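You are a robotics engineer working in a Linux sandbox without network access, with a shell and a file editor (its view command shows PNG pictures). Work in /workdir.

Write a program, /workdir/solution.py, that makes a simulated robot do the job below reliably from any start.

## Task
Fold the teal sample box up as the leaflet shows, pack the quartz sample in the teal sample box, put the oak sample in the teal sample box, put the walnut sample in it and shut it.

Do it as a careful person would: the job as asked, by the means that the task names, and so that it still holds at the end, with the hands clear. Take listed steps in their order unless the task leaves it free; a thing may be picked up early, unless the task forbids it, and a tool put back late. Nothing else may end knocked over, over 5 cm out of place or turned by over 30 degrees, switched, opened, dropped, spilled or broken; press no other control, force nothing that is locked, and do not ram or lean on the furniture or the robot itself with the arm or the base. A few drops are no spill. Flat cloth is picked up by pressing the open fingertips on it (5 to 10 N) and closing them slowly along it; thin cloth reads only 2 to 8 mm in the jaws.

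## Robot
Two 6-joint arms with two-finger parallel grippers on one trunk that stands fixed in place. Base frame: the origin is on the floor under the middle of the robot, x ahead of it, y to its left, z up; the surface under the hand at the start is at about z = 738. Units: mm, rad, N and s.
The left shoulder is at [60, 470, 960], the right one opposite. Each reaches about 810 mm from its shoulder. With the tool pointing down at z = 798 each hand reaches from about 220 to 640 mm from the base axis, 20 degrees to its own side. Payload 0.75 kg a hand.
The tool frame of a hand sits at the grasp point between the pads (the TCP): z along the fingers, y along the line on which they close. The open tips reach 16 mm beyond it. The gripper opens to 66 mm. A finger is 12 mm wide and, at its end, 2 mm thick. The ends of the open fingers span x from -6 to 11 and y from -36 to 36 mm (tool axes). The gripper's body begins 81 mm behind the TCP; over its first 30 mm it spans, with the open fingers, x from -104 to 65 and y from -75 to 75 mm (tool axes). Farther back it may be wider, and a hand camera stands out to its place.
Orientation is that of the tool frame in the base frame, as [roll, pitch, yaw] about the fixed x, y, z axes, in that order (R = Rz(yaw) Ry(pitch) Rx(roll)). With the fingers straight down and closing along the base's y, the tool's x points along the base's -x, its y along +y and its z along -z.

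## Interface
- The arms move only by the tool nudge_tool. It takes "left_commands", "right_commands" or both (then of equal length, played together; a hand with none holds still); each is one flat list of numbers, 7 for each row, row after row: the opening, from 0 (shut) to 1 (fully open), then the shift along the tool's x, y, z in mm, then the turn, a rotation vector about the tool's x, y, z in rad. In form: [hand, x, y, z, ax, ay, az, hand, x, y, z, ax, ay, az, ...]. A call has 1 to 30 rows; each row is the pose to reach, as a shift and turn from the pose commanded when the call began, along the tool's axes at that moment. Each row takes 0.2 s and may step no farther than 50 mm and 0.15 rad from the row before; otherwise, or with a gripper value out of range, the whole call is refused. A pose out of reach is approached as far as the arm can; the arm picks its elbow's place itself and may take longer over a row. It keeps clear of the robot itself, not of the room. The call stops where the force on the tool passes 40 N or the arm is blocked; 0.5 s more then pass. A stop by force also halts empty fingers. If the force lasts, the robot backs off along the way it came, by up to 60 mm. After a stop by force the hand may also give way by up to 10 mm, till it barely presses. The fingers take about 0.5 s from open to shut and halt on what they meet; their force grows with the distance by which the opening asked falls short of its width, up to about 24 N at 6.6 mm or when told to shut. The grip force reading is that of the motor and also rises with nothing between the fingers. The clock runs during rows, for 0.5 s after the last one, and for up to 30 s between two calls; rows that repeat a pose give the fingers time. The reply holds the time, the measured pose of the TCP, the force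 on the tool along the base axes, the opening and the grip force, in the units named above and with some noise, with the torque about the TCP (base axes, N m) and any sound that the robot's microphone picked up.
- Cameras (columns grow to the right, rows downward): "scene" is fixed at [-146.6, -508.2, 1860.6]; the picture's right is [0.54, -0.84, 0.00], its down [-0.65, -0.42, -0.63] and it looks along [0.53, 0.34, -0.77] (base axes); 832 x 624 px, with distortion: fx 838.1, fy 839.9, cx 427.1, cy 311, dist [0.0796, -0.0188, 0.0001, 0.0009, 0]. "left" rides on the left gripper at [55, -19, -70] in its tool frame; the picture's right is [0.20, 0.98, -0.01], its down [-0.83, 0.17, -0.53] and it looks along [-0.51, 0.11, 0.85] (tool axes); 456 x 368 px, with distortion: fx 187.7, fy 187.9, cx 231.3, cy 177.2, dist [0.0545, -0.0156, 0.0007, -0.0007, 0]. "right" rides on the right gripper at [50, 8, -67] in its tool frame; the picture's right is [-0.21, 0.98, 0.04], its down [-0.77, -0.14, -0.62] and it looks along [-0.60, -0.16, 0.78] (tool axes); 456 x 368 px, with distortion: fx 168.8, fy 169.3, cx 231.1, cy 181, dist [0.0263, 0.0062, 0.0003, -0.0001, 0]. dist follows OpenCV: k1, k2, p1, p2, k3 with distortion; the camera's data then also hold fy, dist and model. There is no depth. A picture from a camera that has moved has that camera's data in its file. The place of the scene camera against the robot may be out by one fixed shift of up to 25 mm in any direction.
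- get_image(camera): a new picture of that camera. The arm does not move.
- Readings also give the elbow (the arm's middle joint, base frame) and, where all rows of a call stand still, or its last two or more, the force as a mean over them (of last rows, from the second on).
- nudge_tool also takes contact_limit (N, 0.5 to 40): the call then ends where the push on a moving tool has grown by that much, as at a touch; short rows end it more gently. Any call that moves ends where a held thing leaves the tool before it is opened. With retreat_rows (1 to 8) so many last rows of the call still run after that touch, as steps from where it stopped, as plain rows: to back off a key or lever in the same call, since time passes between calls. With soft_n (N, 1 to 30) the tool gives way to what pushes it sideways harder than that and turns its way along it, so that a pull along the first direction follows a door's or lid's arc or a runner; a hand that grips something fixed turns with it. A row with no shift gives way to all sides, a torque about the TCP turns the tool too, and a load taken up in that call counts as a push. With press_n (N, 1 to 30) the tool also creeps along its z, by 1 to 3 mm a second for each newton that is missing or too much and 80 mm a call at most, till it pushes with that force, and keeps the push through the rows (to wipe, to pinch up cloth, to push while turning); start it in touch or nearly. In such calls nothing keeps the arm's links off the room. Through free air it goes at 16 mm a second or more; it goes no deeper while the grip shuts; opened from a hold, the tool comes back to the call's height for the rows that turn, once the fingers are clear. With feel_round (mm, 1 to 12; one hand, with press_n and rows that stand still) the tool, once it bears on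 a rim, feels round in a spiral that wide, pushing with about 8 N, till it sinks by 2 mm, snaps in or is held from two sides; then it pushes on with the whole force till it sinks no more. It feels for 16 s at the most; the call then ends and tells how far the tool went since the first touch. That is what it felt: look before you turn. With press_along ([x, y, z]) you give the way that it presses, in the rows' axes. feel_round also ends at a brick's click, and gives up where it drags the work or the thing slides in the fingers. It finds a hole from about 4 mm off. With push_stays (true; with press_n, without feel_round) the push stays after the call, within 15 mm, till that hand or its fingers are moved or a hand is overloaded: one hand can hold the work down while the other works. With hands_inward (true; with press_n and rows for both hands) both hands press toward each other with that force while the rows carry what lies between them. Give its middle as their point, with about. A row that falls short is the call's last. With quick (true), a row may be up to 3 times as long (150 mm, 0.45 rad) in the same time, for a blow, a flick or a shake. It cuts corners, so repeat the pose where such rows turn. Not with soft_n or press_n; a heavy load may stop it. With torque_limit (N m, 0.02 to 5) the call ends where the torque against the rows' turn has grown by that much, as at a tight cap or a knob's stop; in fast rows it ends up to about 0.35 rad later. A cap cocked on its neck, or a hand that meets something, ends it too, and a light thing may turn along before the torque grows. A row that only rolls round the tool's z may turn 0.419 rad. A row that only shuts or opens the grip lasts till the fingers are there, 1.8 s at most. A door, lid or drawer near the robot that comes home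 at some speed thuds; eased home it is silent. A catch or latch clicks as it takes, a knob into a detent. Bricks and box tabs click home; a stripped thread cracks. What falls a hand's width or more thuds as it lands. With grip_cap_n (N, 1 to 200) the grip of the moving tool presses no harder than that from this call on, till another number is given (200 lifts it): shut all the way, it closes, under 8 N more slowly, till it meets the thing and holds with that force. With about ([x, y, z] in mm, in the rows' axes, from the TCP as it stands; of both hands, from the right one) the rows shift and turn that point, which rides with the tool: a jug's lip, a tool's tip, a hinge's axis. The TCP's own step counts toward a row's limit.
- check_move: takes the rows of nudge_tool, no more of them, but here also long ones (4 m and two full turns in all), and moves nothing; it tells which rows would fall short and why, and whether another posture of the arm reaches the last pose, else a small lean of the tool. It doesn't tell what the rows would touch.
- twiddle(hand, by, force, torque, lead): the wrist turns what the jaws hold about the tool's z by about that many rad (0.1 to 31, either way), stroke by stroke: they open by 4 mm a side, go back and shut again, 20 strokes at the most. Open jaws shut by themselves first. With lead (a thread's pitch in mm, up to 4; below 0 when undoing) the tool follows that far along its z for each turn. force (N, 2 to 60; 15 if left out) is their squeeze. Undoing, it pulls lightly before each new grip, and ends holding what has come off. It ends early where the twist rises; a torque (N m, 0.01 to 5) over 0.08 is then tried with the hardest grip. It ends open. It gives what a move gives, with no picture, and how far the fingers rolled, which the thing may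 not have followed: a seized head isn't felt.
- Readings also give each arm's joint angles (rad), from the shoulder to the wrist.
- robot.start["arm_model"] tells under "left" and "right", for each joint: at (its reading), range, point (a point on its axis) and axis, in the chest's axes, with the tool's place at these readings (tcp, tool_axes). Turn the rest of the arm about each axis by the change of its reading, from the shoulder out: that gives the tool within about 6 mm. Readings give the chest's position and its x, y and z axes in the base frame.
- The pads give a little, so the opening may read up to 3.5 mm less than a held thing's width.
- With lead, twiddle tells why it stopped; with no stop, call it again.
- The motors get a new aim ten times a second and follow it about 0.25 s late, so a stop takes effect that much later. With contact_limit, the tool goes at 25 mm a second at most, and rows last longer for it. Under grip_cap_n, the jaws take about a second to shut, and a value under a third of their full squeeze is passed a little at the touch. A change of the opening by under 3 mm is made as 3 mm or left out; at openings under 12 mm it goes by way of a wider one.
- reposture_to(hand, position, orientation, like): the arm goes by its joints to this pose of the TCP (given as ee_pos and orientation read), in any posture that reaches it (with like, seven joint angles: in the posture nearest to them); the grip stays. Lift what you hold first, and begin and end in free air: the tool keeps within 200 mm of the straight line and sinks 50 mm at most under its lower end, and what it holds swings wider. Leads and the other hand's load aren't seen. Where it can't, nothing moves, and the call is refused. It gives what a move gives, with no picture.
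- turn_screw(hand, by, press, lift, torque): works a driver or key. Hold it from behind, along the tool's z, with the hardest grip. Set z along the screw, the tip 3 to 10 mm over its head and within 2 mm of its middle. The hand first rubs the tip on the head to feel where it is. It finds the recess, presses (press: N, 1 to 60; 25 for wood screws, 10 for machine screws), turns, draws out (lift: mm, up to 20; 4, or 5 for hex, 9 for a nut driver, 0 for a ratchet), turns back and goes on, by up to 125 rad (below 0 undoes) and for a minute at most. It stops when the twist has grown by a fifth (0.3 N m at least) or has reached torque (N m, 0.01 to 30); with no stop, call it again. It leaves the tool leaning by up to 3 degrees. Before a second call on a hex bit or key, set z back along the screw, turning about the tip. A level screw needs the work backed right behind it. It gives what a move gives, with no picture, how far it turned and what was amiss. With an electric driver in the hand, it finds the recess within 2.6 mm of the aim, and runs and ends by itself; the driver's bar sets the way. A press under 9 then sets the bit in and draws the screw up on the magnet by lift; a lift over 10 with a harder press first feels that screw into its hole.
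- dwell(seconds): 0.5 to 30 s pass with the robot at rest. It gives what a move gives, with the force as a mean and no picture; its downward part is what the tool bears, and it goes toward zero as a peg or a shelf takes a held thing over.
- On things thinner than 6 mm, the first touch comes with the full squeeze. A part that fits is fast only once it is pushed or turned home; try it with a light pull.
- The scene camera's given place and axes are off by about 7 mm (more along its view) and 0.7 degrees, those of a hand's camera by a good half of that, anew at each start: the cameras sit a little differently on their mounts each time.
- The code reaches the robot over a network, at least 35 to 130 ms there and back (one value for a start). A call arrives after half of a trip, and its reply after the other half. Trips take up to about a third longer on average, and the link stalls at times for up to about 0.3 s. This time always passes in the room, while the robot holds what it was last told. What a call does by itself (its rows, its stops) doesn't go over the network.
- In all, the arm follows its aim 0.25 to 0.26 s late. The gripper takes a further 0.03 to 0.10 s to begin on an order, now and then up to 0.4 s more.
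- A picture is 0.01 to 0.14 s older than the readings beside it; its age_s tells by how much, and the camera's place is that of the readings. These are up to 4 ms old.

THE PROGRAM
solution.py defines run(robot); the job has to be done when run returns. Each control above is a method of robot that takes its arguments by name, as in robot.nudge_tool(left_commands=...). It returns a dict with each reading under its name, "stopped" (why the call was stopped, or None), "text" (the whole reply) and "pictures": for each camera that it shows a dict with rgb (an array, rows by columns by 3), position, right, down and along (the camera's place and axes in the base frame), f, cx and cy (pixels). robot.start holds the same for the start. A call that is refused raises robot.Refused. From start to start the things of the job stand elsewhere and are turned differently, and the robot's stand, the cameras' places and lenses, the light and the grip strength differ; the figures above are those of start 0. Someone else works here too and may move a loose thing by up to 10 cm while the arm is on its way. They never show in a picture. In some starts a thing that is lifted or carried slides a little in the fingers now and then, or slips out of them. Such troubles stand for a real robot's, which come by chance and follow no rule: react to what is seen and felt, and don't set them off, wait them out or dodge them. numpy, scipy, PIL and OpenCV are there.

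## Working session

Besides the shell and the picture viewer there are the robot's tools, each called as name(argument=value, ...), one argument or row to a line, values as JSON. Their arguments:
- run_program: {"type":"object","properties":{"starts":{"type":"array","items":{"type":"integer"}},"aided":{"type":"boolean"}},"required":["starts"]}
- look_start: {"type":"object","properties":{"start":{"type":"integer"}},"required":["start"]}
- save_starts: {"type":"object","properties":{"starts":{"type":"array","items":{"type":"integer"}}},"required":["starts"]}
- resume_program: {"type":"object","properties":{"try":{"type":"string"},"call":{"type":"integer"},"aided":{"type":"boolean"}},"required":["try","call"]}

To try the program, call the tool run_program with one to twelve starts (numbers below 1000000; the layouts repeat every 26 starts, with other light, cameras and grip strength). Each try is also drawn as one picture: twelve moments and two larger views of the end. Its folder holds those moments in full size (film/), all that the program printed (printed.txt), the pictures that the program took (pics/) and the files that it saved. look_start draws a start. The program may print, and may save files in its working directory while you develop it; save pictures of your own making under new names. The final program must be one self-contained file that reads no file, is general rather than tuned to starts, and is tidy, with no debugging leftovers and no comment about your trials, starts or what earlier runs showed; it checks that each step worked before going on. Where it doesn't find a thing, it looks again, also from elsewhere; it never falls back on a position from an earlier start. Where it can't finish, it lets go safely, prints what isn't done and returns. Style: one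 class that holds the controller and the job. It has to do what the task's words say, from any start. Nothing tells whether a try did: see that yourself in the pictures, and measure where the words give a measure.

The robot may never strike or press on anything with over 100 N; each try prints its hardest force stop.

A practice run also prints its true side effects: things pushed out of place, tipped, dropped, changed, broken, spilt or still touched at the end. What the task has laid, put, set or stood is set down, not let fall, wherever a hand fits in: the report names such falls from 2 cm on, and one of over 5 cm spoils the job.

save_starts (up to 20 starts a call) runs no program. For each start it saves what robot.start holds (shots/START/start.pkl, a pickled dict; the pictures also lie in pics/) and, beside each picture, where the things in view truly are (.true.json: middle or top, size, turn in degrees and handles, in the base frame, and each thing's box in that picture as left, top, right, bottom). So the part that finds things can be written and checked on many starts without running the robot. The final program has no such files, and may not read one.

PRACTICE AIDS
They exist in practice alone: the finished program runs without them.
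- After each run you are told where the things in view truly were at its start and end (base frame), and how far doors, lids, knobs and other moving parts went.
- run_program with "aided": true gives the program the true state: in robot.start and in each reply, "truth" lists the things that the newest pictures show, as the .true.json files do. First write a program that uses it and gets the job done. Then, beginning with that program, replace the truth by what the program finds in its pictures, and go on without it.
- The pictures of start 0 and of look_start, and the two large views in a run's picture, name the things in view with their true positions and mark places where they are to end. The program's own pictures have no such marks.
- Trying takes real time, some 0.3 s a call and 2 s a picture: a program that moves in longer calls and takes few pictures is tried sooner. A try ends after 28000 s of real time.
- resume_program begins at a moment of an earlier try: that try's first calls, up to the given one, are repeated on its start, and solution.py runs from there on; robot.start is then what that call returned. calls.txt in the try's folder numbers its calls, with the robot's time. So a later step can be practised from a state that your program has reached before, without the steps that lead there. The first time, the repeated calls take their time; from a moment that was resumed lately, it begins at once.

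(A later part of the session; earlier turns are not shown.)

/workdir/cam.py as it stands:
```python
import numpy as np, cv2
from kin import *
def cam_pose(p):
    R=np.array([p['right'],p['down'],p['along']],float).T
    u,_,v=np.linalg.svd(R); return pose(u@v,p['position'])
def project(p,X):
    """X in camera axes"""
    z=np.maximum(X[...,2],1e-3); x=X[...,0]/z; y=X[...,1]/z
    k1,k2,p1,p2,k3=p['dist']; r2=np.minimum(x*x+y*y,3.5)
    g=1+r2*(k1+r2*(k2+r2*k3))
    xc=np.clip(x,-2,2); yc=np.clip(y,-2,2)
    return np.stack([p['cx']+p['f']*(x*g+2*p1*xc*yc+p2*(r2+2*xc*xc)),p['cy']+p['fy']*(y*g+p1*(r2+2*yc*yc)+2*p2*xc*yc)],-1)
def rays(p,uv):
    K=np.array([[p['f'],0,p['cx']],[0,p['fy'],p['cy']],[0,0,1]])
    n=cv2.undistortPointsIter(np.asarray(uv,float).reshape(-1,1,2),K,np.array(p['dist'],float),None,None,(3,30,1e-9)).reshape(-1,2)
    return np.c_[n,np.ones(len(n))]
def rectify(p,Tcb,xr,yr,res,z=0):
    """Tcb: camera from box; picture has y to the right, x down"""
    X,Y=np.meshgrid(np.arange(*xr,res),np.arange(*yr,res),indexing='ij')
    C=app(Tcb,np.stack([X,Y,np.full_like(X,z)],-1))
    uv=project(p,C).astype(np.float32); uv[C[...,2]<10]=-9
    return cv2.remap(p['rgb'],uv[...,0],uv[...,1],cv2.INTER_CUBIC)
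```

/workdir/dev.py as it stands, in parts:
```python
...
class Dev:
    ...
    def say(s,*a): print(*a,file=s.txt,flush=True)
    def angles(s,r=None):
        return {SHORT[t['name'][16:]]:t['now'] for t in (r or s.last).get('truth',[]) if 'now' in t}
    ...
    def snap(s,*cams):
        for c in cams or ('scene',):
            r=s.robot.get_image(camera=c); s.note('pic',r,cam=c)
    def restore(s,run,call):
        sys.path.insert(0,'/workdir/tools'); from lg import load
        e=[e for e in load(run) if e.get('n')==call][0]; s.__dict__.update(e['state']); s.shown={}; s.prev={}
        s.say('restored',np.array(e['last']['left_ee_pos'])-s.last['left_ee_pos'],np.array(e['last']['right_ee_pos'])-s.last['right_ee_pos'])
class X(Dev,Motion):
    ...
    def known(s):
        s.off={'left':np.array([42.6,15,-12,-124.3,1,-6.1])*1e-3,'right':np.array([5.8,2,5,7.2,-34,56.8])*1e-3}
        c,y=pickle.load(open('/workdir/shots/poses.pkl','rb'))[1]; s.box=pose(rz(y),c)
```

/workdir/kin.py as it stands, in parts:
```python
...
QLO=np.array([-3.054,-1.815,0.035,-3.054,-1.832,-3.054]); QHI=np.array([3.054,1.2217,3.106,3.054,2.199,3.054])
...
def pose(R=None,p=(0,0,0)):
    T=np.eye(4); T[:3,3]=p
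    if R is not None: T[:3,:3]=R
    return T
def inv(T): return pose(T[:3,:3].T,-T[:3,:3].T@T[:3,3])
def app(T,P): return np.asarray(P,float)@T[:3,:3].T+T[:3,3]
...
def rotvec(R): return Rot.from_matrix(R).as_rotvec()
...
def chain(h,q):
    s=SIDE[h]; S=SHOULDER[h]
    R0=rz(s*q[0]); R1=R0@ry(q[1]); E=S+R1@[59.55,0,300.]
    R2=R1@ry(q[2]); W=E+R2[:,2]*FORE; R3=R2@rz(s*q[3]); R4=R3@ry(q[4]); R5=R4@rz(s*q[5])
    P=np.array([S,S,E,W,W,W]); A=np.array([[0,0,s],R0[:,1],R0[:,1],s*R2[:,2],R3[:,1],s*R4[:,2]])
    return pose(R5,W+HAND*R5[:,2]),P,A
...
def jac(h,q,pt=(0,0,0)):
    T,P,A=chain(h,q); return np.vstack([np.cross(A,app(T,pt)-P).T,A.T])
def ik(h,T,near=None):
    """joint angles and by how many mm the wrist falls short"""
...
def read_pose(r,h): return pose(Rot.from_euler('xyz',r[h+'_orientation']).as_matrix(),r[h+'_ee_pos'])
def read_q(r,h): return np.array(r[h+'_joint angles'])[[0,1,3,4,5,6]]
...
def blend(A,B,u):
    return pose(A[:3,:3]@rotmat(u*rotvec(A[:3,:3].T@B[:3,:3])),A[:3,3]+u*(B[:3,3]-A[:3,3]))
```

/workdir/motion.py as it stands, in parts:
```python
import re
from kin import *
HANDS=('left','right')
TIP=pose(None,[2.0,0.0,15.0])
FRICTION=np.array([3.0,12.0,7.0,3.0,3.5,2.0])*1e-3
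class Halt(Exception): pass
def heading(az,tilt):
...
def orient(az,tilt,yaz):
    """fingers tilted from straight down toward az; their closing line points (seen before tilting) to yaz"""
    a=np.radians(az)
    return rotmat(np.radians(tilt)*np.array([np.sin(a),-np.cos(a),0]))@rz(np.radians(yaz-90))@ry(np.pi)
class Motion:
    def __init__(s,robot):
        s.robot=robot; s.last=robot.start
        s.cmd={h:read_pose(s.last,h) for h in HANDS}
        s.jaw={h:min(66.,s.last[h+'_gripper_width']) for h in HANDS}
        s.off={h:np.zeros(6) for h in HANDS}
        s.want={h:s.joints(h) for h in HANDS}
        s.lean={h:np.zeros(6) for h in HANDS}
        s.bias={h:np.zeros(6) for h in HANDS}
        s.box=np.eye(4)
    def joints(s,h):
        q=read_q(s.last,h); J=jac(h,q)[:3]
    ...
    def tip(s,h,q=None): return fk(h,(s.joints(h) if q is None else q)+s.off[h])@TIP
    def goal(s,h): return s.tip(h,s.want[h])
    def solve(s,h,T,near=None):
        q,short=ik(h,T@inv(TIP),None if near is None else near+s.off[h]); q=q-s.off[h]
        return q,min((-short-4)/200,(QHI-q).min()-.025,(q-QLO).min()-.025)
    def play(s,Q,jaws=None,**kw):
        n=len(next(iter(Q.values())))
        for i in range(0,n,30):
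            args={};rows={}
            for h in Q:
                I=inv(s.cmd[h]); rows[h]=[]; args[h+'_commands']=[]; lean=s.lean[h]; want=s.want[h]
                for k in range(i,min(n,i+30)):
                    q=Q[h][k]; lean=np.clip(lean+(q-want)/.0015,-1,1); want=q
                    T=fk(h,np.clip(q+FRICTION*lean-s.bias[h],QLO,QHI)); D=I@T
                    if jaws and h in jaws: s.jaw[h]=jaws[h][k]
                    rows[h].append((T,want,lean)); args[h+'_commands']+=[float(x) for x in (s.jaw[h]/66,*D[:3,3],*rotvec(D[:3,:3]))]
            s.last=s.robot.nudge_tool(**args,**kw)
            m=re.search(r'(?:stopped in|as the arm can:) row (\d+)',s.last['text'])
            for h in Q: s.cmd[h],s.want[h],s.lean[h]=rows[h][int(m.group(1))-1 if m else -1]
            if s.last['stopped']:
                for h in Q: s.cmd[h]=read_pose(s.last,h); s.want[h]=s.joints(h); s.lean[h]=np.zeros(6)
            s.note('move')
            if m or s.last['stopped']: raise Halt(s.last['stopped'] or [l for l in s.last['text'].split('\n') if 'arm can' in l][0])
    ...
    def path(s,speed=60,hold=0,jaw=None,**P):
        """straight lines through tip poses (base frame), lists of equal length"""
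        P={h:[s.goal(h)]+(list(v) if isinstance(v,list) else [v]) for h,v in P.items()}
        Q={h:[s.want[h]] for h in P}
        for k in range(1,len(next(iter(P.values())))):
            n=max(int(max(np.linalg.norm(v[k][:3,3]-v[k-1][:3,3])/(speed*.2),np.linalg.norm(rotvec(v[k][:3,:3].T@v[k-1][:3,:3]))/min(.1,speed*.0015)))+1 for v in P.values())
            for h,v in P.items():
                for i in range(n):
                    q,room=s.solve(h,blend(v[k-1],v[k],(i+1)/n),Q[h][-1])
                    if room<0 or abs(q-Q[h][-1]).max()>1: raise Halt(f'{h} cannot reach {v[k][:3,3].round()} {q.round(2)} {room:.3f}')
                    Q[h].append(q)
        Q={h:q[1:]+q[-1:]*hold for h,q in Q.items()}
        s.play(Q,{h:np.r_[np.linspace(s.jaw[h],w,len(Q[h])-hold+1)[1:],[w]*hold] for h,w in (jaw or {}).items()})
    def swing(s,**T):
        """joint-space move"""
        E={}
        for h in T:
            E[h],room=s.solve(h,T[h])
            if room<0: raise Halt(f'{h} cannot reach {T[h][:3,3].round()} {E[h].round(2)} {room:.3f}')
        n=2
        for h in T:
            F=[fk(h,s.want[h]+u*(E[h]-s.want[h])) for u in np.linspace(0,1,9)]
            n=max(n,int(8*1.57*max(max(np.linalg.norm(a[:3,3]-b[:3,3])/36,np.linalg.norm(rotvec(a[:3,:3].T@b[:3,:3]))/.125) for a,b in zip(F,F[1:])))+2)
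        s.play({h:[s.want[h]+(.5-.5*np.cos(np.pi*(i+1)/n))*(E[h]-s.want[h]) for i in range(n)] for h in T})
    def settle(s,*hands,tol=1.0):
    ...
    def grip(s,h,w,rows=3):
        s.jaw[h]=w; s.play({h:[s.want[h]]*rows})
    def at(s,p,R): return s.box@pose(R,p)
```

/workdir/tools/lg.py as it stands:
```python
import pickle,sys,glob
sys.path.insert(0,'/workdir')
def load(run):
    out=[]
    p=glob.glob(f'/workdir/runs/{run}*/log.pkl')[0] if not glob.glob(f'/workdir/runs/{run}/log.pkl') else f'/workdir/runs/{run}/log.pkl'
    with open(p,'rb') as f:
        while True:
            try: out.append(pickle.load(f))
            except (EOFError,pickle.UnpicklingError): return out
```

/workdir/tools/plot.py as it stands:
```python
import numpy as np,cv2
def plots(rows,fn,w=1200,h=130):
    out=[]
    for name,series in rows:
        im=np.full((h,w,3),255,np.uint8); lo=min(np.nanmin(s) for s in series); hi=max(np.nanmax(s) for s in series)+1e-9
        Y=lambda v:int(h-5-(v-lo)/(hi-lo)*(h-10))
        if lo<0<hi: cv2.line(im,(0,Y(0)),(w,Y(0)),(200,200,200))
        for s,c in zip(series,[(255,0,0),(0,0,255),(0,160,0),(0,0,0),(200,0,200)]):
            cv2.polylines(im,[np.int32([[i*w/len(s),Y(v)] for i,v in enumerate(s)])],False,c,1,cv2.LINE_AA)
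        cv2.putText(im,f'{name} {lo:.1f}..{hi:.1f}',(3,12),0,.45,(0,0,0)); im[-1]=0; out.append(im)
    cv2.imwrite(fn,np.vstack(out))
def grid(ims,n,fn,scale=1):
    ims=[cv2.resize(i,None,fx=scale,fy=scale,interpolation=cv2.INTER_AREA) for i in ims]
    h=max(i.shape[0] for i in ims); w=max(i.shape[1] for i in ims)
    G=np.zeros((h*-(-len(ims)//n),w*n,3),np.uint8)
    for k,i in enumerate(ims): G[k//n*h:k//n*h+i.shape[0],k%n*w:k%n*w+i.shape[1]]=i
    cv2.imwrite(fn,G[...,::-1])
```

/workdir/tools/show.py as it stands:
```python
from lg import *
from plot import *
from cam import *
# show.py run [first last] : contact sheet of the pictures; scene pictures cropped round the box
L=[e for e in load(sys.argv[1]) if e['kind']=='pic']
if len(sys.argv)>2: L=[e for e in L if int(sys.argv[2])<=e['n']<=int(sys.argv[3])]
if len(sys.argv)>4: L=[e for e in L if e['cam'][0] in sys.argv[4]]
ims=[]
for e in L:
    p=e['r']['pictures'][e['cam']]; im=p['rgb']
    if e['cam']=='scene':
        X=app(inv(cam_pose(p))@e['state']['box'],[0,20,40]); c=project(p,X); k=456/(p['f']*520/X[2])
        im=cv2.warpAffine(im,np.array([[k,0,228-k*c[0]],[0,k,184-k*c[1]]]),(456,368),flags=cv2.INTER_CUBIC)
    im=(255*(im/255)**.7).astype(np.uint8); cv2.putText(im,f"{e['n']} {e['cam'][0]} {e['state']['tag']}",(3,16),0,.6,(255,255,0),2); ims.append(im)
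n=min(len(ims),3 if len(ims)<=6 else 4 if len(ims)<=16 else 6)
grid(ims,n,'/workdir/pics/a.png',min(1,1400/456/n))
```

run_program(
  starts=[1],
  aided=true,
)

```text
start 1: the program crashed; ended at 31 s after 14 calls; force stops 0; side effects: sample box is still touched; picture: runs/006_start1/film.png
truly, at the start (base frame, mm): teal sample box middle [433.0, 4.0, 744.0], turned 10.0 degrees; quartz sample middle [353.0, -285.0, 752.0], turned 177.0 degrees; teal sample box inside top [433.0, 6.0, 745.0], turned 10.0 degrees; oak sample middle [490.0, -388.0, 752.0], turned 115.0 degrees; walnut sample middle [369.0, -420.0, 752.0], turned -111.0 degrees; teal sample box left side middle [317.0, -16.0, 744.0], turned to 0.0 degrees (shut 90.0, open 0.0); teal sample box left back ear middle [296.0, 104.0, 744.0], turned to 0.0 degrees (shut 90.0, open 0.0); teal sample box back wall middle [412.0, 125.0, 744.0], turned to -0.0 degrees (shut 90.0, open 0.0); teal sample box left front ear middle [339.0, -137.0, 744.0], turned to -0.0 degrees (shut 90.0, open 0.0); teal sample box front wall middle [454.0, -116.0, 744.0], turned to -0.0 degrees (shut 90.0, open 0.0); teal sample box right side middle [548.0, 25.0, 744.0], turned to 0.0 degrees (shut 90.0, open 0.0); teal sample box wall top middle [459.0, -145.0, 744.0], turned to -0.0 degrees (shut 90.0, open 0.0); teal sample box right back ear middle [527.0, 144.0, 744.0], turned to 0.0 degrees (shut 90.0, open 0.0); teal sample box left lid wing middle [285.0, 225.0, 744.0], turned to 0.0 degrees (shut 90.0, open 0.0); teal sample box lid middle [391.0, 240.0, 744.0], turned to 0.0 degrees (shut 90.0, open 0.0); teal sample box inner wall middle [464.0, -173.0, 744.0], turned to 0.0 degrees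 (shut 90.0, open 0.0)
truly, at the end (base frame, mm): teal sample box middle [440.0, -4.0, 744.0], turned 10.0 degrees; quartz sample middle [353.0, -285.0, 752.0], turned 177.0 degrees; teal sample box inside top [440.0, -3.0, 745.0], turned 10.0 degrees; oak sample middle [490.0, -388.0, 752.0], turned 115.0 degrees; walnut sample middle [369.0, -420.0, 752.0], turned -111.0 degrees; teal sample box back wall middle [419.0, 116.0, 744.0], turned to 0.0 degrees (shut 90.0, open 0.0); teal sample box left side middle [325.0, -24.0, 744.0], turned to 0.0 degrees (shut 90.0, open 0.0); teal sample box left back ear middle [304.0, 96.0, 744.0], turned to 0.0 degrees (shut 90.0, open 0.0); teal sample box left front ear middle [346.0, -145.0, 744.0], turned to 0.0 degrees (shut 90.0, open 0.0); teal sample box right back ear middle [534.0, 136.0, 744.0], turned to 0.0 degrees (shut 90.0, open 0.0); teal sample box right side middle [555.0, 16.0, 744.0], turned to 0.0 degrees (shut 90.0, open 0.0); teal sample box lid middle [399.0, 231.0, 744.0], turned to -0.0 degrees (shut 90.0, open 0.0); teal sample box left lid wing middle [293.0, 216.0, 744.0], turned to 0.0 degrees (shut 90.0, open 0.0); teal sample box right lid wing middle [504.0, 253.0, 744.0], turned to 0.0 degrees (shut 90.0, open 0.0); teal sample box front wall middle [461.0, -125.0, 744.0], turned to 0.0 degrees (shut 90.0, open 0.0); teal sample box wall top middle [466.0, -153.0, 744.0], turned to 0.0 degrees (shut 90.0, open 0.0)
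truly, parts that move: teal sample box left side turns from 90 (shut) to 0 (open) degrees: 0 at the start, 0 to 0 on the way, 0 at the end; teal sample box left back ear turns from 90 (shut) to 0 (open) degrees: 0 at the start, 0 to 0 on the way, 0 at the end; teal sample box back wall turns from 90 (shut) to 0 (open) degrees: -0 at the start, -0 to -0 on the way, 0 at the end; teal sample box left front ear turns from 90 (shut) to 0 (open) degrees: -0 at the start, -0 to -0 on the way, 0 at the end; teal sample box front wall turns from 90 (shut) to 0 (open) degrees: -0 at the start, -0 to -0 on the way, 0 at the end; teal sample box right side turns from 90 (shut) to 0 (open) degrees: 0 at the start, 0 to 0 on the way, 0 at the end; teal sample box wall top turns from 90 (shut) to 0 (open) degrees: -0 at the start, -0 to -0 on the way, 0 at the end; teal sample box right back ear turns from 90 (shut) to 0 (open) degrees: 0 at the start, 0 to 0 on the way, 0 at the end
Traceback (most recent call last):
  File "solution.py", line 11, in run
    s.swing(right=at([-155,-40,110],R)); s.path(right=at([-155,-40,15],R)); s.settle('right')
                                         ~~~~~~^^^^^^^^^^^^^^^^^^^^^^^^^^^
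  File "/workdir/motion.py", line 62, in path
    s.play(Q,{h:np.r_[np.linspace(s.jaw[h],w,len(Q[h])-hold+1)[1:],[w]*hold] for h,w in (jaw or {}).items()})
    ~~~~~~^^^^^^^^^^^^^^^^^^^^^^^^^^^^^^^^^^^^^^^^^^^^^^^^^^^^^^^^^^^^^^^^^^^^^^^^^^^^^^^^^^^^^^^^^^^^^^^^^^^
  File "/workdir/motion.py", line 48, in play
    if m or s.last['stopped']: raise Halt(s.last['stopped'] or [l for l in s.last['text'].split('\n') if 'arm can' in l][0])
                               ^^^^^^^^^^^^^^^^^^^^^^^^^^^^^^^^^^^^^^^^^^^^^^^^^^^^^^^^^^^^^^^^^^^^^^^^^^^^^^^^^^^^^^^^^^^^^
motion.Halt: right hand out of reach, approached as far as the arm can: row 5 (row 5: the arm would meet the robot's body; short by 15.0 mm and 0.0 rad)
```

```bash
cd /workdir; cat > v.sh <<'E'
#!/bin/bash
# v.sh [first last cams]: log of the newest run and its contact sheet
r=$(ls -d /workdir/runs/*/ | sort -V | tail -1); r=$(basename $r); echo $r
awk -v a=${1:-0} -v b=${2:-99999} '{if($1+0>0)n=$1+0; if(n>=a&&n<=b)print}' /workdir/runs/$r/log.txt | cut -c1-260
cd /workdir/tools; python3 show.py $r ${1:-0} ${2:-99999} $3 2>&1 | tail -1
E
chmod +x v.sh; ./v.sh
```

```text
006_start1
1  L(-1 71 57.3|-1 1 -3|w0) R(-90 -420 279.1|0 0 0|w66)
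2  L(0 70 60.2|0 0 0|w0)
3  L(0 70 11.4|0 0 1|w0)
   F [-2.5, 1.9, 3.7]
4  L(1 71 6.0|1 1 2|w0)
   F [-3.8, 3.2, 4.3]
5  L(2 70 5.1|2 0 3|w0)
   F [-4.8, 4.4, 7.6]
6  L(2 69 5.2|2 -1 5|w0) by=-1
   F [-5.4, 4.6, 9.1]
7  L(3 69 4.9|3 -1 7|w0) bx=1
   F [-4.6, 6.7, 9.3]
8  L(3 67 4.8|3 -3 10|w0) by=-4
   F [-6.3, 5.9, 13.0]
9  L(5 65 4.9|5 -5 15|w0) bx=3 by=-6
   F [-8.3, 8.9, 19.0]
10  L(6 62 4.6|6 -8 20|w0) bx=5 by=-8
   F [-8.6, 10.0, 23.9]
11 A R(-50 -313 203.9|-0 1 -2|w0)
12 A R(-135 -60 112.9|1 -3 -5|w0)
13 A R(-153 -43 104.0|2 -3 -6|w0)
14 A R(-150 -44 62.5|5 -4 12|w0) !right hand out of reach, approached as far as the arm can: row 5 (row 5: the arm would meet the robot's body; short by 15.0 mm and 0.0 rad)
ZeroDivisionError: float division by zero
```

```bash
cd /workdir/tools; cat > a7.py <<'E'
from lg import *
from cam import *
from plot import *
np.set_printoptions(linewidth=200,suppress=True,precision=1)
for run in ('005','006'):
  for h in ('left','right'):
    E=[];Tq=[]
    for e in load(run)[2:85]:
        if e['kind']!='move': continue
        r=e['r']; q=read_q(r,h); c=(e.get('cmd') or e['state']['cmd'])[h]
        E.append(ik(h,c,q)[0]-q); Tq.append(jac(h,q).T@np.r_[np.array(r[h+'_ft_force'])*1e-3,r[h+'_wrist_torque']])
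    E=np.array(E);Tq=np.array(Tq)
    print(run,h,[(round(-np.polyfit(E[:,j],Tq[:,j],1)[0]),round(np.corrcoef(E[:,j],Tq[:,j])[0,1].item(),2)) for j in range(6)])
    if run=='006' and h=='left': print((E*1e3)[:9].T,Tq[:9].T.round(2).tolist())
ims=[]
for s in (20,1,14,22,3,12):
    p=pickle.load(open(f'../shots/{s}/start.pkl','rb'))['pictures']['scene']
    im=rectify(p,inv(cam_pose(p)),(-400.,300.),(-800.,800.),2.5,833).copy()
    cv2.rectangle(im,(int(200/2.5),int(100/2.5)),(int(1400/2.5),int(560/2.5)),(255,0,0)); ims.append(im)
grid(ims,2,'../pics/a.png')
E
python3 a7.py
```

```text
005 left [(21, -0.21), (82, -0.72), (195, -0.9), (1, -0.08), (15, -0.1), (1, -0.12)]
005 right [(22, -0.2), (94, -0.86), (172, -0.84), (1, -0.07), (21, -0.14), (1, -0.16)]
006 left [(459646136608936, -0.07), (219, -0.96), (239, -0.85), (1, -0.73), (-16, 0.08), (0, -0.15)]
[[  0.9   0.9   0.9   0.9   0.9   0.9   0.9   0.9   0.9]
 [-14.2  11.9  15.2  15.4  18.6  21.8  26.6  34.7  41.9]
 [  6.9  -6.3  -8.4  -5.2  -6.   -5.9  -3.3  -2.8  -1.6]
 [-16.8   2.8  34.3  51.6  38.   24.7  29.3   8.2  -8.7]
 [-10.3 -12.6  -8.5 -10.8  -9.   -8.1  -8.9  -9.8 -10.6]
 [ 12.9   1.7 -34.4 -54.8 -39.5 -28.4 -31.3  -9.7   7.7]] [[-0.36, 0.38, 0.34, 0.32, 0.46, -0.64, 0.32, -0.07, -0.33], [1.43, -1.25, -1.25, -2.64, -3.34, -3.28, -5.13, -7.66, -10.19], [-1.47, 0.23, 0.75, 0.42, 0.18, 0.46, -0.4, -0.85, -2.04], [0.1, -0.04, -0.01, -0.05, -0.05, -0.07, -0.05, -0.02, -0.03], [-0.72, 0.41, 0.51, 0.51, 0.5, 0.17, 0.43, 0.37, 0.32], [0.05, -0.04, 0.01, -0.04, -0.05, -0.04, -0.06, -0.04, -0.1]]
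006 right [(56, -0.62), (62, -0.82), (118, -0.93), (-3, 0.35), (13, -0.7), (0, 0.27)]
```

View /workdir/pics/a.png

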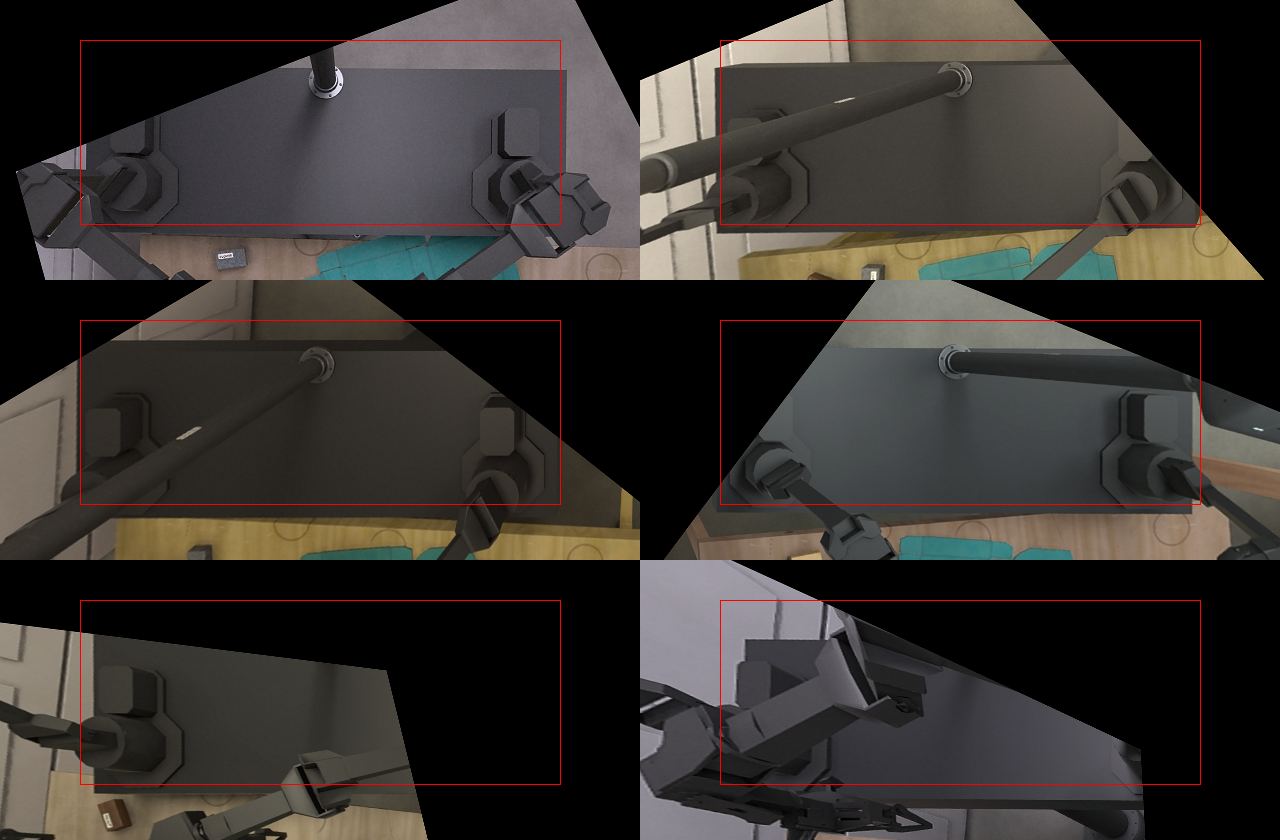

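```bash
cd /workdir
python3 - <<'E'
import re
t=open('motion.py').read()
a=t.index("    def solve("); b=t.index("    def play(")
t=t[:a]+'''    def balls(s,h,q,jaw=None):
        """spheres that wrap the hand and forearm: centres, radii, last joint that moves them"""
        T,P,A=chain(h,q+s.off[h]); w=(s.jaw[h] if jaw is None else jaw)/2
        L=np.array([*BODY,[*s.mount[h][:3,3]-[0,0,8],17]]+[[x,k*(w+y),z,r] for k in (1,-1) for x,y,z,r in FINGER])
        C=np.vstack([app(T,L[:,:3]),[P[3]+u*(P[2]-P[3]) for u in (.15,.3,.5)]])
        return C,np.r_[L[:,3],[34]*3],np.r_[[5]*len(L),[2]*3]
    def gaps(s,h,C,r,other):
        """clearances and the directions in which they grow"""
        d=np.c_[np.maximum(C[:,0]-185,0),0*r,np.maximum(C[:,2]-833,0)]+[1e-3,0,1e-3]; n=np.linalg.norm(d,axis=1)
        G=[(n-r-10,d/n[:,None]),(np.where(r>16,C[:,2]-r-s.floor,99),np.tile([0,0,1.],(len(r),1)))]
        if other is not None:
            D=C[:,None]-other[0]; n=np.linalg.norm(D,axis=2); g=n-r[:,None]-other[1]-10; k=g.argmin(1); i=np.arange(len(r))
            G.append((g[i,k],D[i,k]/n[i,k,None]))
        return G
    def solve(s,h,T,near,other=None,stay=3.,jaw=None,firm=(25,25,25)):
        q=near.copy(); firm=np.array(firm,float)
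        for it in range(40):
            F,P,A=chain(h,q+s.off[h]); F=F@TIP
            J=[np.cross(A,F[:3,3]-P).T*3,firm[:,None]*(F[:3,:3].T@A.T),stay*np.eye(6)]
            e=[3*(T[:3,3]-F[:3,3]),firm*rotvec(F[:3,:3].T@T[:3,:3]),stay*(near-q)]
            over=np.clip(q,SOFTLO,SOFTHI)-q; J.append(np.diag(600.*(over!=0))); e.append(600*over)
            C,r,j=s.balls(h,q,jaw); worst=0
            for g,n in s.gaps(h,C,r,other):
                for i in np.where(g<0)[0]:
                    J.append(1.5*(np.cross(A,C[i]-P)@n[i]*(np.arange(6)<=j[i]))[None]); e.append([-1.5*g[i]]); worst=max(worst,-g[i])
            J=np.vstack(J); d=np.linalg.solve(J.T@J+np.eye(6)*(20+it*it*2),J.T@np.concatenate(e))
            q=q+d*min(1,.25/(abs(d).max()+1e-12))
            if abs(d).max()<2e-4: break
        miss=max(np.linalg.norm(e[0])/3,worst/3,abs(over).max()*100)
        return q,miss,np.linalg.norm(e[1])/25
    def best(s,h,T,other=None):
        out=[]
        for b in (1,-1):
            q=ik(h,T@inv(TIP))[0]
            if b<0: q[3:]=(q[3]%(2*np.pi))-np.pi,-q[4],(q[5]%(2*np.pi))-np.pi
            q,miss,turn=s.solve(h,T,np.clip(q-s.off[h],SOFTLO,SOFTHI),other,stay=.3)
            out.append((miss+3*turn+.15*abs(q[3])+.03*abs(q[5]),miss,q))
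        _,miss,q=min(out,key=lambda o:o[0])
        if miss>2: raise Halt(f'{h} cannot reach {T[:3,3].round()} {q.round(2)} {miss:.1f}')
        return q
'''+t[b:]
t=t.replace("class Halt","""STIFF=np.array([50.,300.,220.,78.,37.,10.])
SOFTLO=QLO+[.05,.05,.5,.1,.05,.06]; SOFTHI=QHI-[.05,.06,.05,.1,.05,.06]
BODY=[[0,y,-102,29] for y in (-54,-20,20,54)]+[[-75,0,-115,36],[0,0,-150,38],[0,0,-200,40]]
FINGER=[[12,13,-60,15.9],[-12,13,-60,15.9],[0,10,-35,15.9],[1,7,-15,11],[2,3,3,6]]
OTHER={'left':'right','right':'left'}
class Halt""")
t=t.replace("        s.box=np.eye(4)\n","""        s.box=np.eye(4); s.floor=750.
        s.mount={h:inv(read_pose(s.last,h))@cam_pose(s.last['pictures'][h]) for h in HANDS if h in s.last['pictures']}
        s.force={h:np.zeros(3) for h in HANDS}
""").replace("from kin import *","from cam import *")
t=t.replace("q+FRICTION*lean-s.bias[h]","q+FRICTION*lean-s.bias[h]+push").replace("want=q\n","""want=q
                    push=jac(h,q+s.off[h],TIP[:3,3])[:3].T@s.force[h]*1e-3/STIFF
""")
a=t.index("            for h,v in P.items():\n                for i"); b=t.index("        Q={h:q[1:]")
t=t[:a]+'''            for i in range(n):
                for h,v in P.items():
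                    o=OTHER[h]; q,miss,turn=s.solve(h,blend(v[k-1],v[k],(i+1)/n),Q[h][-1],s.balls(o,Q[o][-1] if o in Q else s.want[o]),stay=8.)
                    if miss>2: raise Halt(f'{h} cannot reach {v[k][:3,3].round()} {q.round(2)} {miss:.1f}')
                    Q[h].append(q)
'''+t[b:]
a=t.index("        E={}\n"); b=t.index("        n=2\n")
t=t[:a]+'''        E={}
        for h in T:
            o=OTHER[h]; E[h]=s.best(h,T[h],s.balls(o,E.get(o,s.want[o])) if o in E or o not in T else None)
'''+t[b:]
open('motion.py','w').write(t)
E
cat >> dev.py <<'E'
def guarded(job,cls=None):
    def run(robot):
        s=(cls or X)(robot)
        try: job(s)
        except Exception as e:
            s.say('9999 EXC',repr(e)[:300],[(f.name,f.lineno) for f in traceback.extract_tb(e.__traceback__)][1:])
            s.snap('scene')
    return run
E
cat > solution.py <<'E'
import sys; sys.path.insert(0,'/workdir')
from dev import *
@guarded
def run(s):
    s.known(); at=s.at
    RL=orient(-80,25,10); s.jaw['left']=0
    s.swing(left=at([0,70,60],RL)); s.path(left=at([0,70,15],RL)); s.settle('left')
    s.path(left=at([0,70,3],RL),speed=30)
    for f in (4,8,12): s.force['left']=np.array([0,0,-f]); s.grip('left',0,1); s.say('   F',s.last['left_ft_force'])
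    s.jaw['right']=0
    for tag,R in (('A',orient(45,30,10)),('B',orient(40,25,110))):
        s.tag=tag
        s.swing(right=at([-155,-40,110],R)); s.path(right=at([-155,-40,15],R)); s.settle('right')
        for p in ([-155,-40,2],[-155,-40,-1],[-146,-40,-1],[-142,-40,-1],[-138,-40,-1],[-132,-40,-1],[-126,-40,-1],[-126,-40,5],[-126,-40,12],[-124,-40,20]):
            s.path(right=at(p,R),speed=20)
        s.snap('scene','right')
        if s.angles().get('Ls',0)>10:
            for x in (-115,-135,-100,-130,-90,-125,-75,-115,-60,-110): s.path(right=at([x,-40,30],R),speed=40)
            s.snap('scene','right')
            for i in range(3): s.grip('right',0,15)
            break
        s.path(right=at([-155,-40,110],R))
E
```

```text
(no output)
```

run_program(
  starts=[1],
  aided=true,
)

```text
start 1: the program ran to its end; ended at 60 s after 46 calls; force stops 0; side effects: sample box is still touched; picture: runs/007_start1/film.png
truly, at the start (base frame, mm): teal sample box middle [433.0, 4.0, 744.0], turned 10.0 degrees; quartz sample middle [353.0, -285.0, 752.0], turned 177.0 degrees; teal sample box inside top [433.0, 6.0, 745.0], turned 10.0 degrees; oak sample middle [490.0, -388.0, 752.0], turned 115.0 degrees; walnut sample middle [369.0, -420.0, 752.0], turned -111.0 degrees; teal sample box left side middle [317.0, -16.0, 744.0], turned to 0.0 degrees (shut 90.0, open 0.0); teal sample box left back ear middle [296.0, 104.0, 744.0], turned to 0.0 degrees (shut 90.0, open 0.0); teal sample box back wall middle [412.0, 125.0, 744.0], turned to -0.0 degrees (shut 90.0, open 0.0); teal sample box left front ear middle [339.0, -137.0, 744.0], turned to -0.0 degrees (shut 90.0, open 0.0); teal sample box front wall middle [454.0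, -116.0, 744.0], turned to -0.0 degrees (shut 90.0, open 0.0); teal sample box right side middle [548.0, 25.0, 744.0], turned to 0.0 degrees (shut 90.0, open 0.0); teal sample box wall top middle [459.0, -145.0, 744.0], turned to -0.0 degrees (shut 90.0, open 0.0); teal sample box right back ear middle [527.0, 144.0, 744.0], turned to 0.0 degrees (shut 90.0, open 0.0); teal sample box left lid wing middle [285.0, 225.0, 744.0], turned to 0.0 degrees (shut 90.0, open 0.0); teal sample box lid middle [391.0, 240.0, 744.0], turned to 0.0 degrees (shut 90.0, open 0.0); teal sample box inner wall middle [464.0, -173.0, 744.0], turned to 0.0 degrees (shut 90.0, open 0.0)
truly, at the end (base frame, mm): teal sample box middle [437.0, 9.0, 744.0], turned 12.0 degrees; quartz sample middle [353.0, -285.0, 752.0], turned 177.0 degrees; teal sample box inside top [437.0, 11.0, 745.0], turned 12.0 degrees; oak sample middle [490.0, -388.0, 752.0], turned 115.0 degrees; walnut sample middle [369.0, -420.0, 752.0], turned -111.0 degrees; teal sample box back wall middle [412.0, 129.0, 744.0], turned to 0.0 degrees (shut 90.0, open 0.0); teal sample box left back ear middle [298.0, 104.0, 744.0], turned to 0.0 degrees (shut 90.0, open 0.0); teal sample box right back ear middle [526.0, 153.0, 744.0], turned to 0.0 degrees (shut 90.0, open 0.0); teal sample box left side middle [323.0, -15.0, 744.0], turned to 0.0 degrees (shut 90.0, open 0.0); teal sample box right side middle [552.0, 34.0, 744.0], turned to 0.0 degrees (shut 90.0, open 0.0); teal sample box left front ear middle [349.0, -135.0, 744.0], turned to 0.0 degrees (shut 90.0, open 0.0); teal sample box lid middle [387.0, 243.0, 744.0], turned to -0.0 degrees (shut 90.0, open 0.0); teal sample box front wall middle [463.0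, -110.0, 744.0], turned to 0.0 degrees (shut 90.0, open 0.0); teal sample box left lid wing middle [282.0, 224.0, 744.0], turned to 0.0 degrees (shut 90.0, open 0.0); teal sample box right lid wing middle [491.0, 269.0, 744.0], turned to 0.0 degrees (shut 90.0, open 0.0); teal sample box wall top middle [469.0, -139.0, 744.0], turned to -0.0 degrees (shut 90.0, open 0.0)
truly, parts that move: teal sample box left side turns from 90 (shut) to 0 (open) degrees: 0 at the start, 0 to 1.7 on the way, 0 at the end; teal sample box left back ear turns from 90 (shut) to 0 (open) degrees: 0 at the start, 0 to 0 on the way, 0 at the end; teal sample box back wall turns from 90 (shut) to 0 (open) degrees: -0 at the start, -0 to -0 on the way, 0 at the end; teal sample box left front ear turns from 90 (shut) to 0 (open) degrees: -0 at the start, -0 to -0 on the way, 0 at the end; teal sample box front wall turns from 90 (shut) to 0 (open) degrees: -0 at the start, -0 to -0 on the way, 0 at the end; teal sample box right side turns from 90 (shut) to 0 (open) degrees: 0 at the start, 0 to 0 on the way, 0 at the end; teal sample box wall top turns from 90 (shut) to 0 (open) degrees: -0 at the start, -0 to -0 on the way, -0 at the end; teal sample box right back ear turns from 90 (shut) to 0 (open) degrees: 0 at the start, 0 to 0 on the way, 0 at the end
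```

```bash
cd /workdir; ./v.sh
```

```text
007_start1
1  L(-1 71 57.2|-1 1 -3|w0) R(-90 -420 279.1|0 0 0|w66)
2  L(-3 70 13.3|-3 0 -2|w0)
3  L(-1 70 12.7|-1 -0 -2|w0)
4  L(0 71 13.6|0 1 -1|w0)
5 
6  L(-0 70 14.6|-0 -0 -0|w0)
7  L(-1 68 6.9|-1 -2 4|w0)
8  L(-2 70 3.3|-2 -0 0|w0)
   F [-0.5, 0.6, 4.7]
9 
   F [3.5, -3.6, 8.7]
10 
   F [2.9, -3.7, 10.7]
11 A R(-154 -44 103.6|1 -4 -6|w0)
12 A R(-152 -44 10.2|3 -4 -5|w0)
13 A R(-155 -40 13.6|0 -0 -1|w0)
14 A R(-156 -40 13.2|-1 -0 -2|w0)
15 A R(-156 -40 15.2|-1 0 0|w0)
16 A
17 A L(-2 71 2.9|-2 1 -0|w0) R(-152 -42 3.1|2 -2 1|w0)
18 A R(-152 -42 -0.4|3 -2 1|w0)
19 A R(-144 -43 -0.6|2 -2 0|w0)
20 A R(-144 -39 -0.6|-2 1 0|w0)
21 A R(-143 -39 -0.6|-5 1 0|w0)
22 A R(-141 -38 -0.8|-9 2 0|w0) by=2
23 A L(-0 72 2.9|-0 2 -0|w0) R(-139 -36 -0.7|-13 4 0|w0) bx=3 by=3 byaw=1
24 A R(-137 -36 0.7|-11 4 -4|w0) Ls=2 bx=5
25 A R(-125 -44 11.3|1 -4 -1|w0)
26 A R(-123 -42 20.3|1 -2 0|w0)
29 A R(-155 -41 110.0|-0 -0 0|w0)
30 B R(-155 -41 108.8|-0 -1 -1|w0)
31 B R(-155 -43 13.8|0 -3 -1|w0)
32 B R(-154 -40 14.8|1 -0 -0|w0)
33 B
34 B R(-154 -40 2.7|1 -0 1|w0)
35 B R(-154 -40 0.4|1 0 1|w0)
36 B R(-143 -41 0.4|3 -1 1|w0)
37 B R(-140 -40 1.4|2 -0 2|w0)
38 B R(-137 -40 0.9|1 -0 2|w0)
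39 B R(-134 -40 0.6|-2 0 2|w0) Ls=-0
40 B L(1 73 2.8|1 3 -0|w0) R(-133 -39 0.4|-7 1 1|w0)
41 B R(-126 -42 3.9|-0 -2 -1|w0)
42 B R(-124 -41 12.3|2 -1 0|w0)
43 B R(-124 -40 20.6|-0 -0 1|w0)
46 B R(-158 -38 111.5|-3 2 1|w0)
```

```bash
cd /workdir; python3 - <<'E'
t=open('motion.py').read()
t=t.replace("    def at(s,p,R): return s.box@pose(R,p)\n","    def at(s,p,R,y=0): return s.box@pose(R,p-R[:,1]*y)\n")
open('motion.py','w').write(t)
E
cat > solution.py <<'E'
import sys; sys.path.insert(0,'/workdir')
from dev import *
@guarded
def run(s):
    s.known(); at=s.at
    RL=orient(-80,25,10); s.jaw['left']=0
    s.swing(left=at([0,30,60],RL)); s.path(left=at([0,30,15],RL))
    s.path(left=at([0,30,3],RL),speed=30)
    s.force['left']=np.array([0,0,-14]); s.grip('left',0,1)
    s.jaw['right']=66
    for tag,tilt,p0,d in (('ear',58,[-116,-153,0],np.array([0,1,0])),('side',55,[-142.5,-60,0],np.array([.6,.8,0]))):
        s.tag=tag; az=90 if tag=='ear' else 60; R=orient(az,tilt,az); f=lambda u,z:at(p0+d*u+[0,0,z],R,-34)
        s.swing(right=f(-15,90)); s.path(right=f(-15,15)); s.settle('right'); s.say('  turn',np.degrees(rotvec((inv(f(-15,15))@s.tip('right'))[:3,:3])),s.want['right'])
        for u,z in ((-15,2),(-15,-2),(-5,-2),(0,-2),(5,-2),(10,-2),(15,-2),(25,-1),(35,0)):
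            s.path(right=f(u,z),speed=20); s.say('   ',app(inv(s.box)@s.tip('right'),[0,-34,0]))
        s.snap('scene','right')
        A=s.angles()
        if max(A.get('Ls',0),A.get('Lfe',0))>6: break
        s.path(right=f(-15,90))
E
```

```text
(no output)
```

run_program(
  starts=[1],
  aided=true,
)

```text
start 1: the program ran to its end; ended at 48 s after 33 calls; force stops 1, the hardest at 42 N; side effects: sample box is still touched; picture: runs/008_start1/film.png
truly, at the start (base frame, mm): teal sample box middle [433.0, 4.0, 744.0], turned 10.0 degrees; quartz sample middle [353.0, -285.0, 752.0], turned 177.0 degrees; teal sample box inside top [433.0, 6.0, 745.0], turned 10.0 degrees; oak sample middle [490.0, -388.0, 752.0], turned 115.0 degrees; walnut sample middle [369.0, -420.0, 752.0], turned -111.0 degrees; teal sample box left side middle [317.0, -16.0, 744.0], turned to 0.0 degrees (shut 90.0, open 0.0); teal sample box left back ear middle [296.0, 104.0, 744.0], turned to 0.0 degrees (shut 90.0, open 0.0); teal sample box back wall middle [412.0, 125.0, 744.0], turned to -0.0 degrees (shut 90.0, open 0.0); teal sample box left front ear middle [339.0, -137.0, 744.0], turned to -0.0 degrees (shut 90.0, open 0.0); teal sample box front wall middle [454.0, -116.0, 744.0], turned to -0.0 degrees (shut 90.0, open 0.0); teal sample box right side middle [548.0, 25.0, 744.0], turned to 0.0 degrees (shut 90.0, open 0.0); teal sample box wall top middle [459.0, -145.0, 744.0], turned to -0.0 degrees (shut 90.0, open 0.0); teal sample box right back ear middle [527.0, 144.0, 744.0], turned to 0.0 degrees (shut 90.0, open 0.0); teal sample box left lid wing middle [285.0, 225.0, 744.0], turned to 0.0 degrees (shut 90.0, open 0.0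); teal sample box lid middle [391.0, 240.0, 744.0], turned to 0.0 degrees (shut 90.0, open 0.0); teal sample box inner wall middle [464.0, -173.0, 744.0], turned to 0.0 degrees (shut 90.0, open 0.0)
truly, at the end (base frame, mm): teal sample box middle [432.0, 5.0, 744.0], turned 10.0 degrees; quartz sample middle [353.0, -244.0, 752.0], turned 178.0 degrees; teal sample box inside top [432.0, 6.0, 745.0], turned 10.0 degrees; oak sample middle [490.0, -388.0, 752.0], turned 115.0 degrees; walnut sample middle [369.0, -420.0, 752.0], turned -111.0 degrees; teal sample box left front ear middle [338.0, -136.0, 744.0], turned to 0.0 degrees (shut 90.0, open 0.0); teal sample box left side middle [317.0, -16.0, 744.0], turned to 0.0 degrees (shut 90.0, open 0.0); teal sample box back wall middle [411.0, 125.0, 744.0], turned to 0.0 degrees (shut 90.0, open 0.0); teal sample box right side middle [547.0, 25.0, 744.0], turned to 0.0 degrees (shut 90.0, open 0.0); teal sample box left back ear middle [295.0, 104.0, 744.0], turned to 0.0 degrees (shut 90.0, open 0.0); teal sample box right back ear middle [526.0, 145.0, 744.0], turned to 0.0 degrees (shut 90.0, open 0.0); teal sample box front wall middle [454.0, -116.0, 744.0], turned to 0.0 degrees (shut 90.0, open 0.0); teal sample box wall top middle [459.0, -144.0, 744.0], turned to -0.0 degrees (shut 90.0, open 0.0); teal sample box inner wall middle [464.0, -172.0, 744.0], turned to -0.0 degrees (shut 90.0, open 0.0); teal sample box right front ear middle [569.0, -95.0, 744.0], turned to 0.0 degrees (shut 90.0, open 0.0); teal sample box lid middle [390.0, 240.0, 744.0], turned to -0.0 degrees (shut 90.0, open 0.0)
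truly, parts that move: teal sample box left side turns from 90 (shut) to 0 (open) degrees: 0 at the start, 0 to 0 on the way, 0 at the end; teal sample box left back ear turns from 90 (shut) to 0 (open) degrees: 0 at the start, 0 to 0 on the way, 0 at the end; teal sample box back wall turns from 90 (shut) to 0 (open) degrees: -0 at the start, -0 to -0 on the way, 0 at the end; teal sample box left front ear turns from 90 (shut) to 0 (open) degrees: -0 at the start, -0 to -0 on the way, 0 at the end; teal sample box front wall turns from 90 (shut) to 0 (open) degrees: -0 at the start, -0 to -0 on the way, 0 at the end; teal sample box right side turns from 90 (shut) to 0 (open) degrees: 0 at the start, 0 to 0 on the way, 0 at the end; teal sample box wall top turns from 90 (shut) to 0 (open) degrees: -0 at the start, -0 to -0 on the way, -0 at the end; teal sample box right back ear turns from 90 (shut) to 0 (open) degrees: 0 at the start, 0 to 0 on the way, 0 at the end
```

```bash
cd /workdir; ./v.sh
```

```text
008_start1
1  L(-1 31 56.0|-1 1 -4|w0) R(-90 -420 279.1|0 0 0|w66)
2  L(-0 31 12.7|-0 1 -2|w0)
3  L(-1 31 3.3|-1 1 0|w0)
4 
5 ear R(-116 -151 116.5|0 -1 -2|w66)
6 ear R(-115 -150 41.3|1 -0 -3|w66)
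7 ear R(-117 -150 42.6|-1 0 -1|w66)
8 ear R(-115 -151 44.5|1 -1 1|w66)
9 ear R(-118 -151 42.9|-2 -1 -1|w66)
10 ear R(-116 -149 43.8|0 1 0|w66)
  turn [0.2 0.  0.1] [ 0.4  0.6  2.1  1.5  1.  -1.1]
11 ear R(-112 -149 33.7|4 1 3|w66)
    [-112.2 -166.7    4.8]
12 ear R(-111 -149 34.2|5 1 7|w66)
    [-111.8 -166.7    5.3]
13 ear R(-107 -146 34.3|9 -6 7|w66)
    [-107.2 -163.4    5.3]
14 ear R(-104 -142 34.2|12 -7 7|w66)
    [-104.6 -159.6    5.3]
15 ear R(-103 -137 34.2|13 -7 7|w66)
    [-103.1 -155.     5.3]
16 ear R(-102 -133 34.1|14 -8 7|w66)
    [-102.3 -150.4    5.1]
17 ear R(-100 -129 34.3|16 -9 7|w66)
    [-100.9 -146.4    5.3]
18 ear R(-101 -118 34.2|15 -8 6|w66)
    [-101.6 -136.1    5.3]
19 ear R(-103 -108 34.4|13 -8 6|w66)
    [-103.2 -125.6    5.5]
22 ear R(-115 -150 118.6|1 -0 -0|w66)
23 side R(-123 -78 104.7|-0 -4 -4|w66)
24 side L(-1 32 2.8|-1 2 -0|w0) R(-141 -59 113.5|1 -4 -4|w66)
25 side R(-138 -60 38.6|3 -5 -4|w66)
26 side R(-142 -56 41.6|0 -1 -1|w66)
27 side R(-140 -55 44.2|2 1 1|w66)
28 side R(-143 -56 41.8|-1 -1 -1|w66)
29 side R(-143 -54 42.8|-1 1 -0|w66)
  turn [ 0.9  1.1 -0.1] [ 0.9  0.5  2.3 -0.5 -0.6  1.7]
30 side R(-142 -55 30.1|0 -0 0|w66)
    [-151.5  -72.4    2.4]
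31 side R(-140 -55 27.0|1 0 1|w66)
    [-150.3  -71.5   -0.9]
32 side R(-138 -53 25.7|0 0 0|w66) !stopped in row 3 (right hand): the force on the tool passed its limit at 42 N (the readings are from after the stop); the commanded pose is now the measured one
9999 EXC Halt('stopped in row 3 (right hand): the force on the tool passed its limit at 42 N (the readings are from after the stop); the commanded pose is now the measured one') [('run', 15), ('path', 107), ('play', 93)]
```

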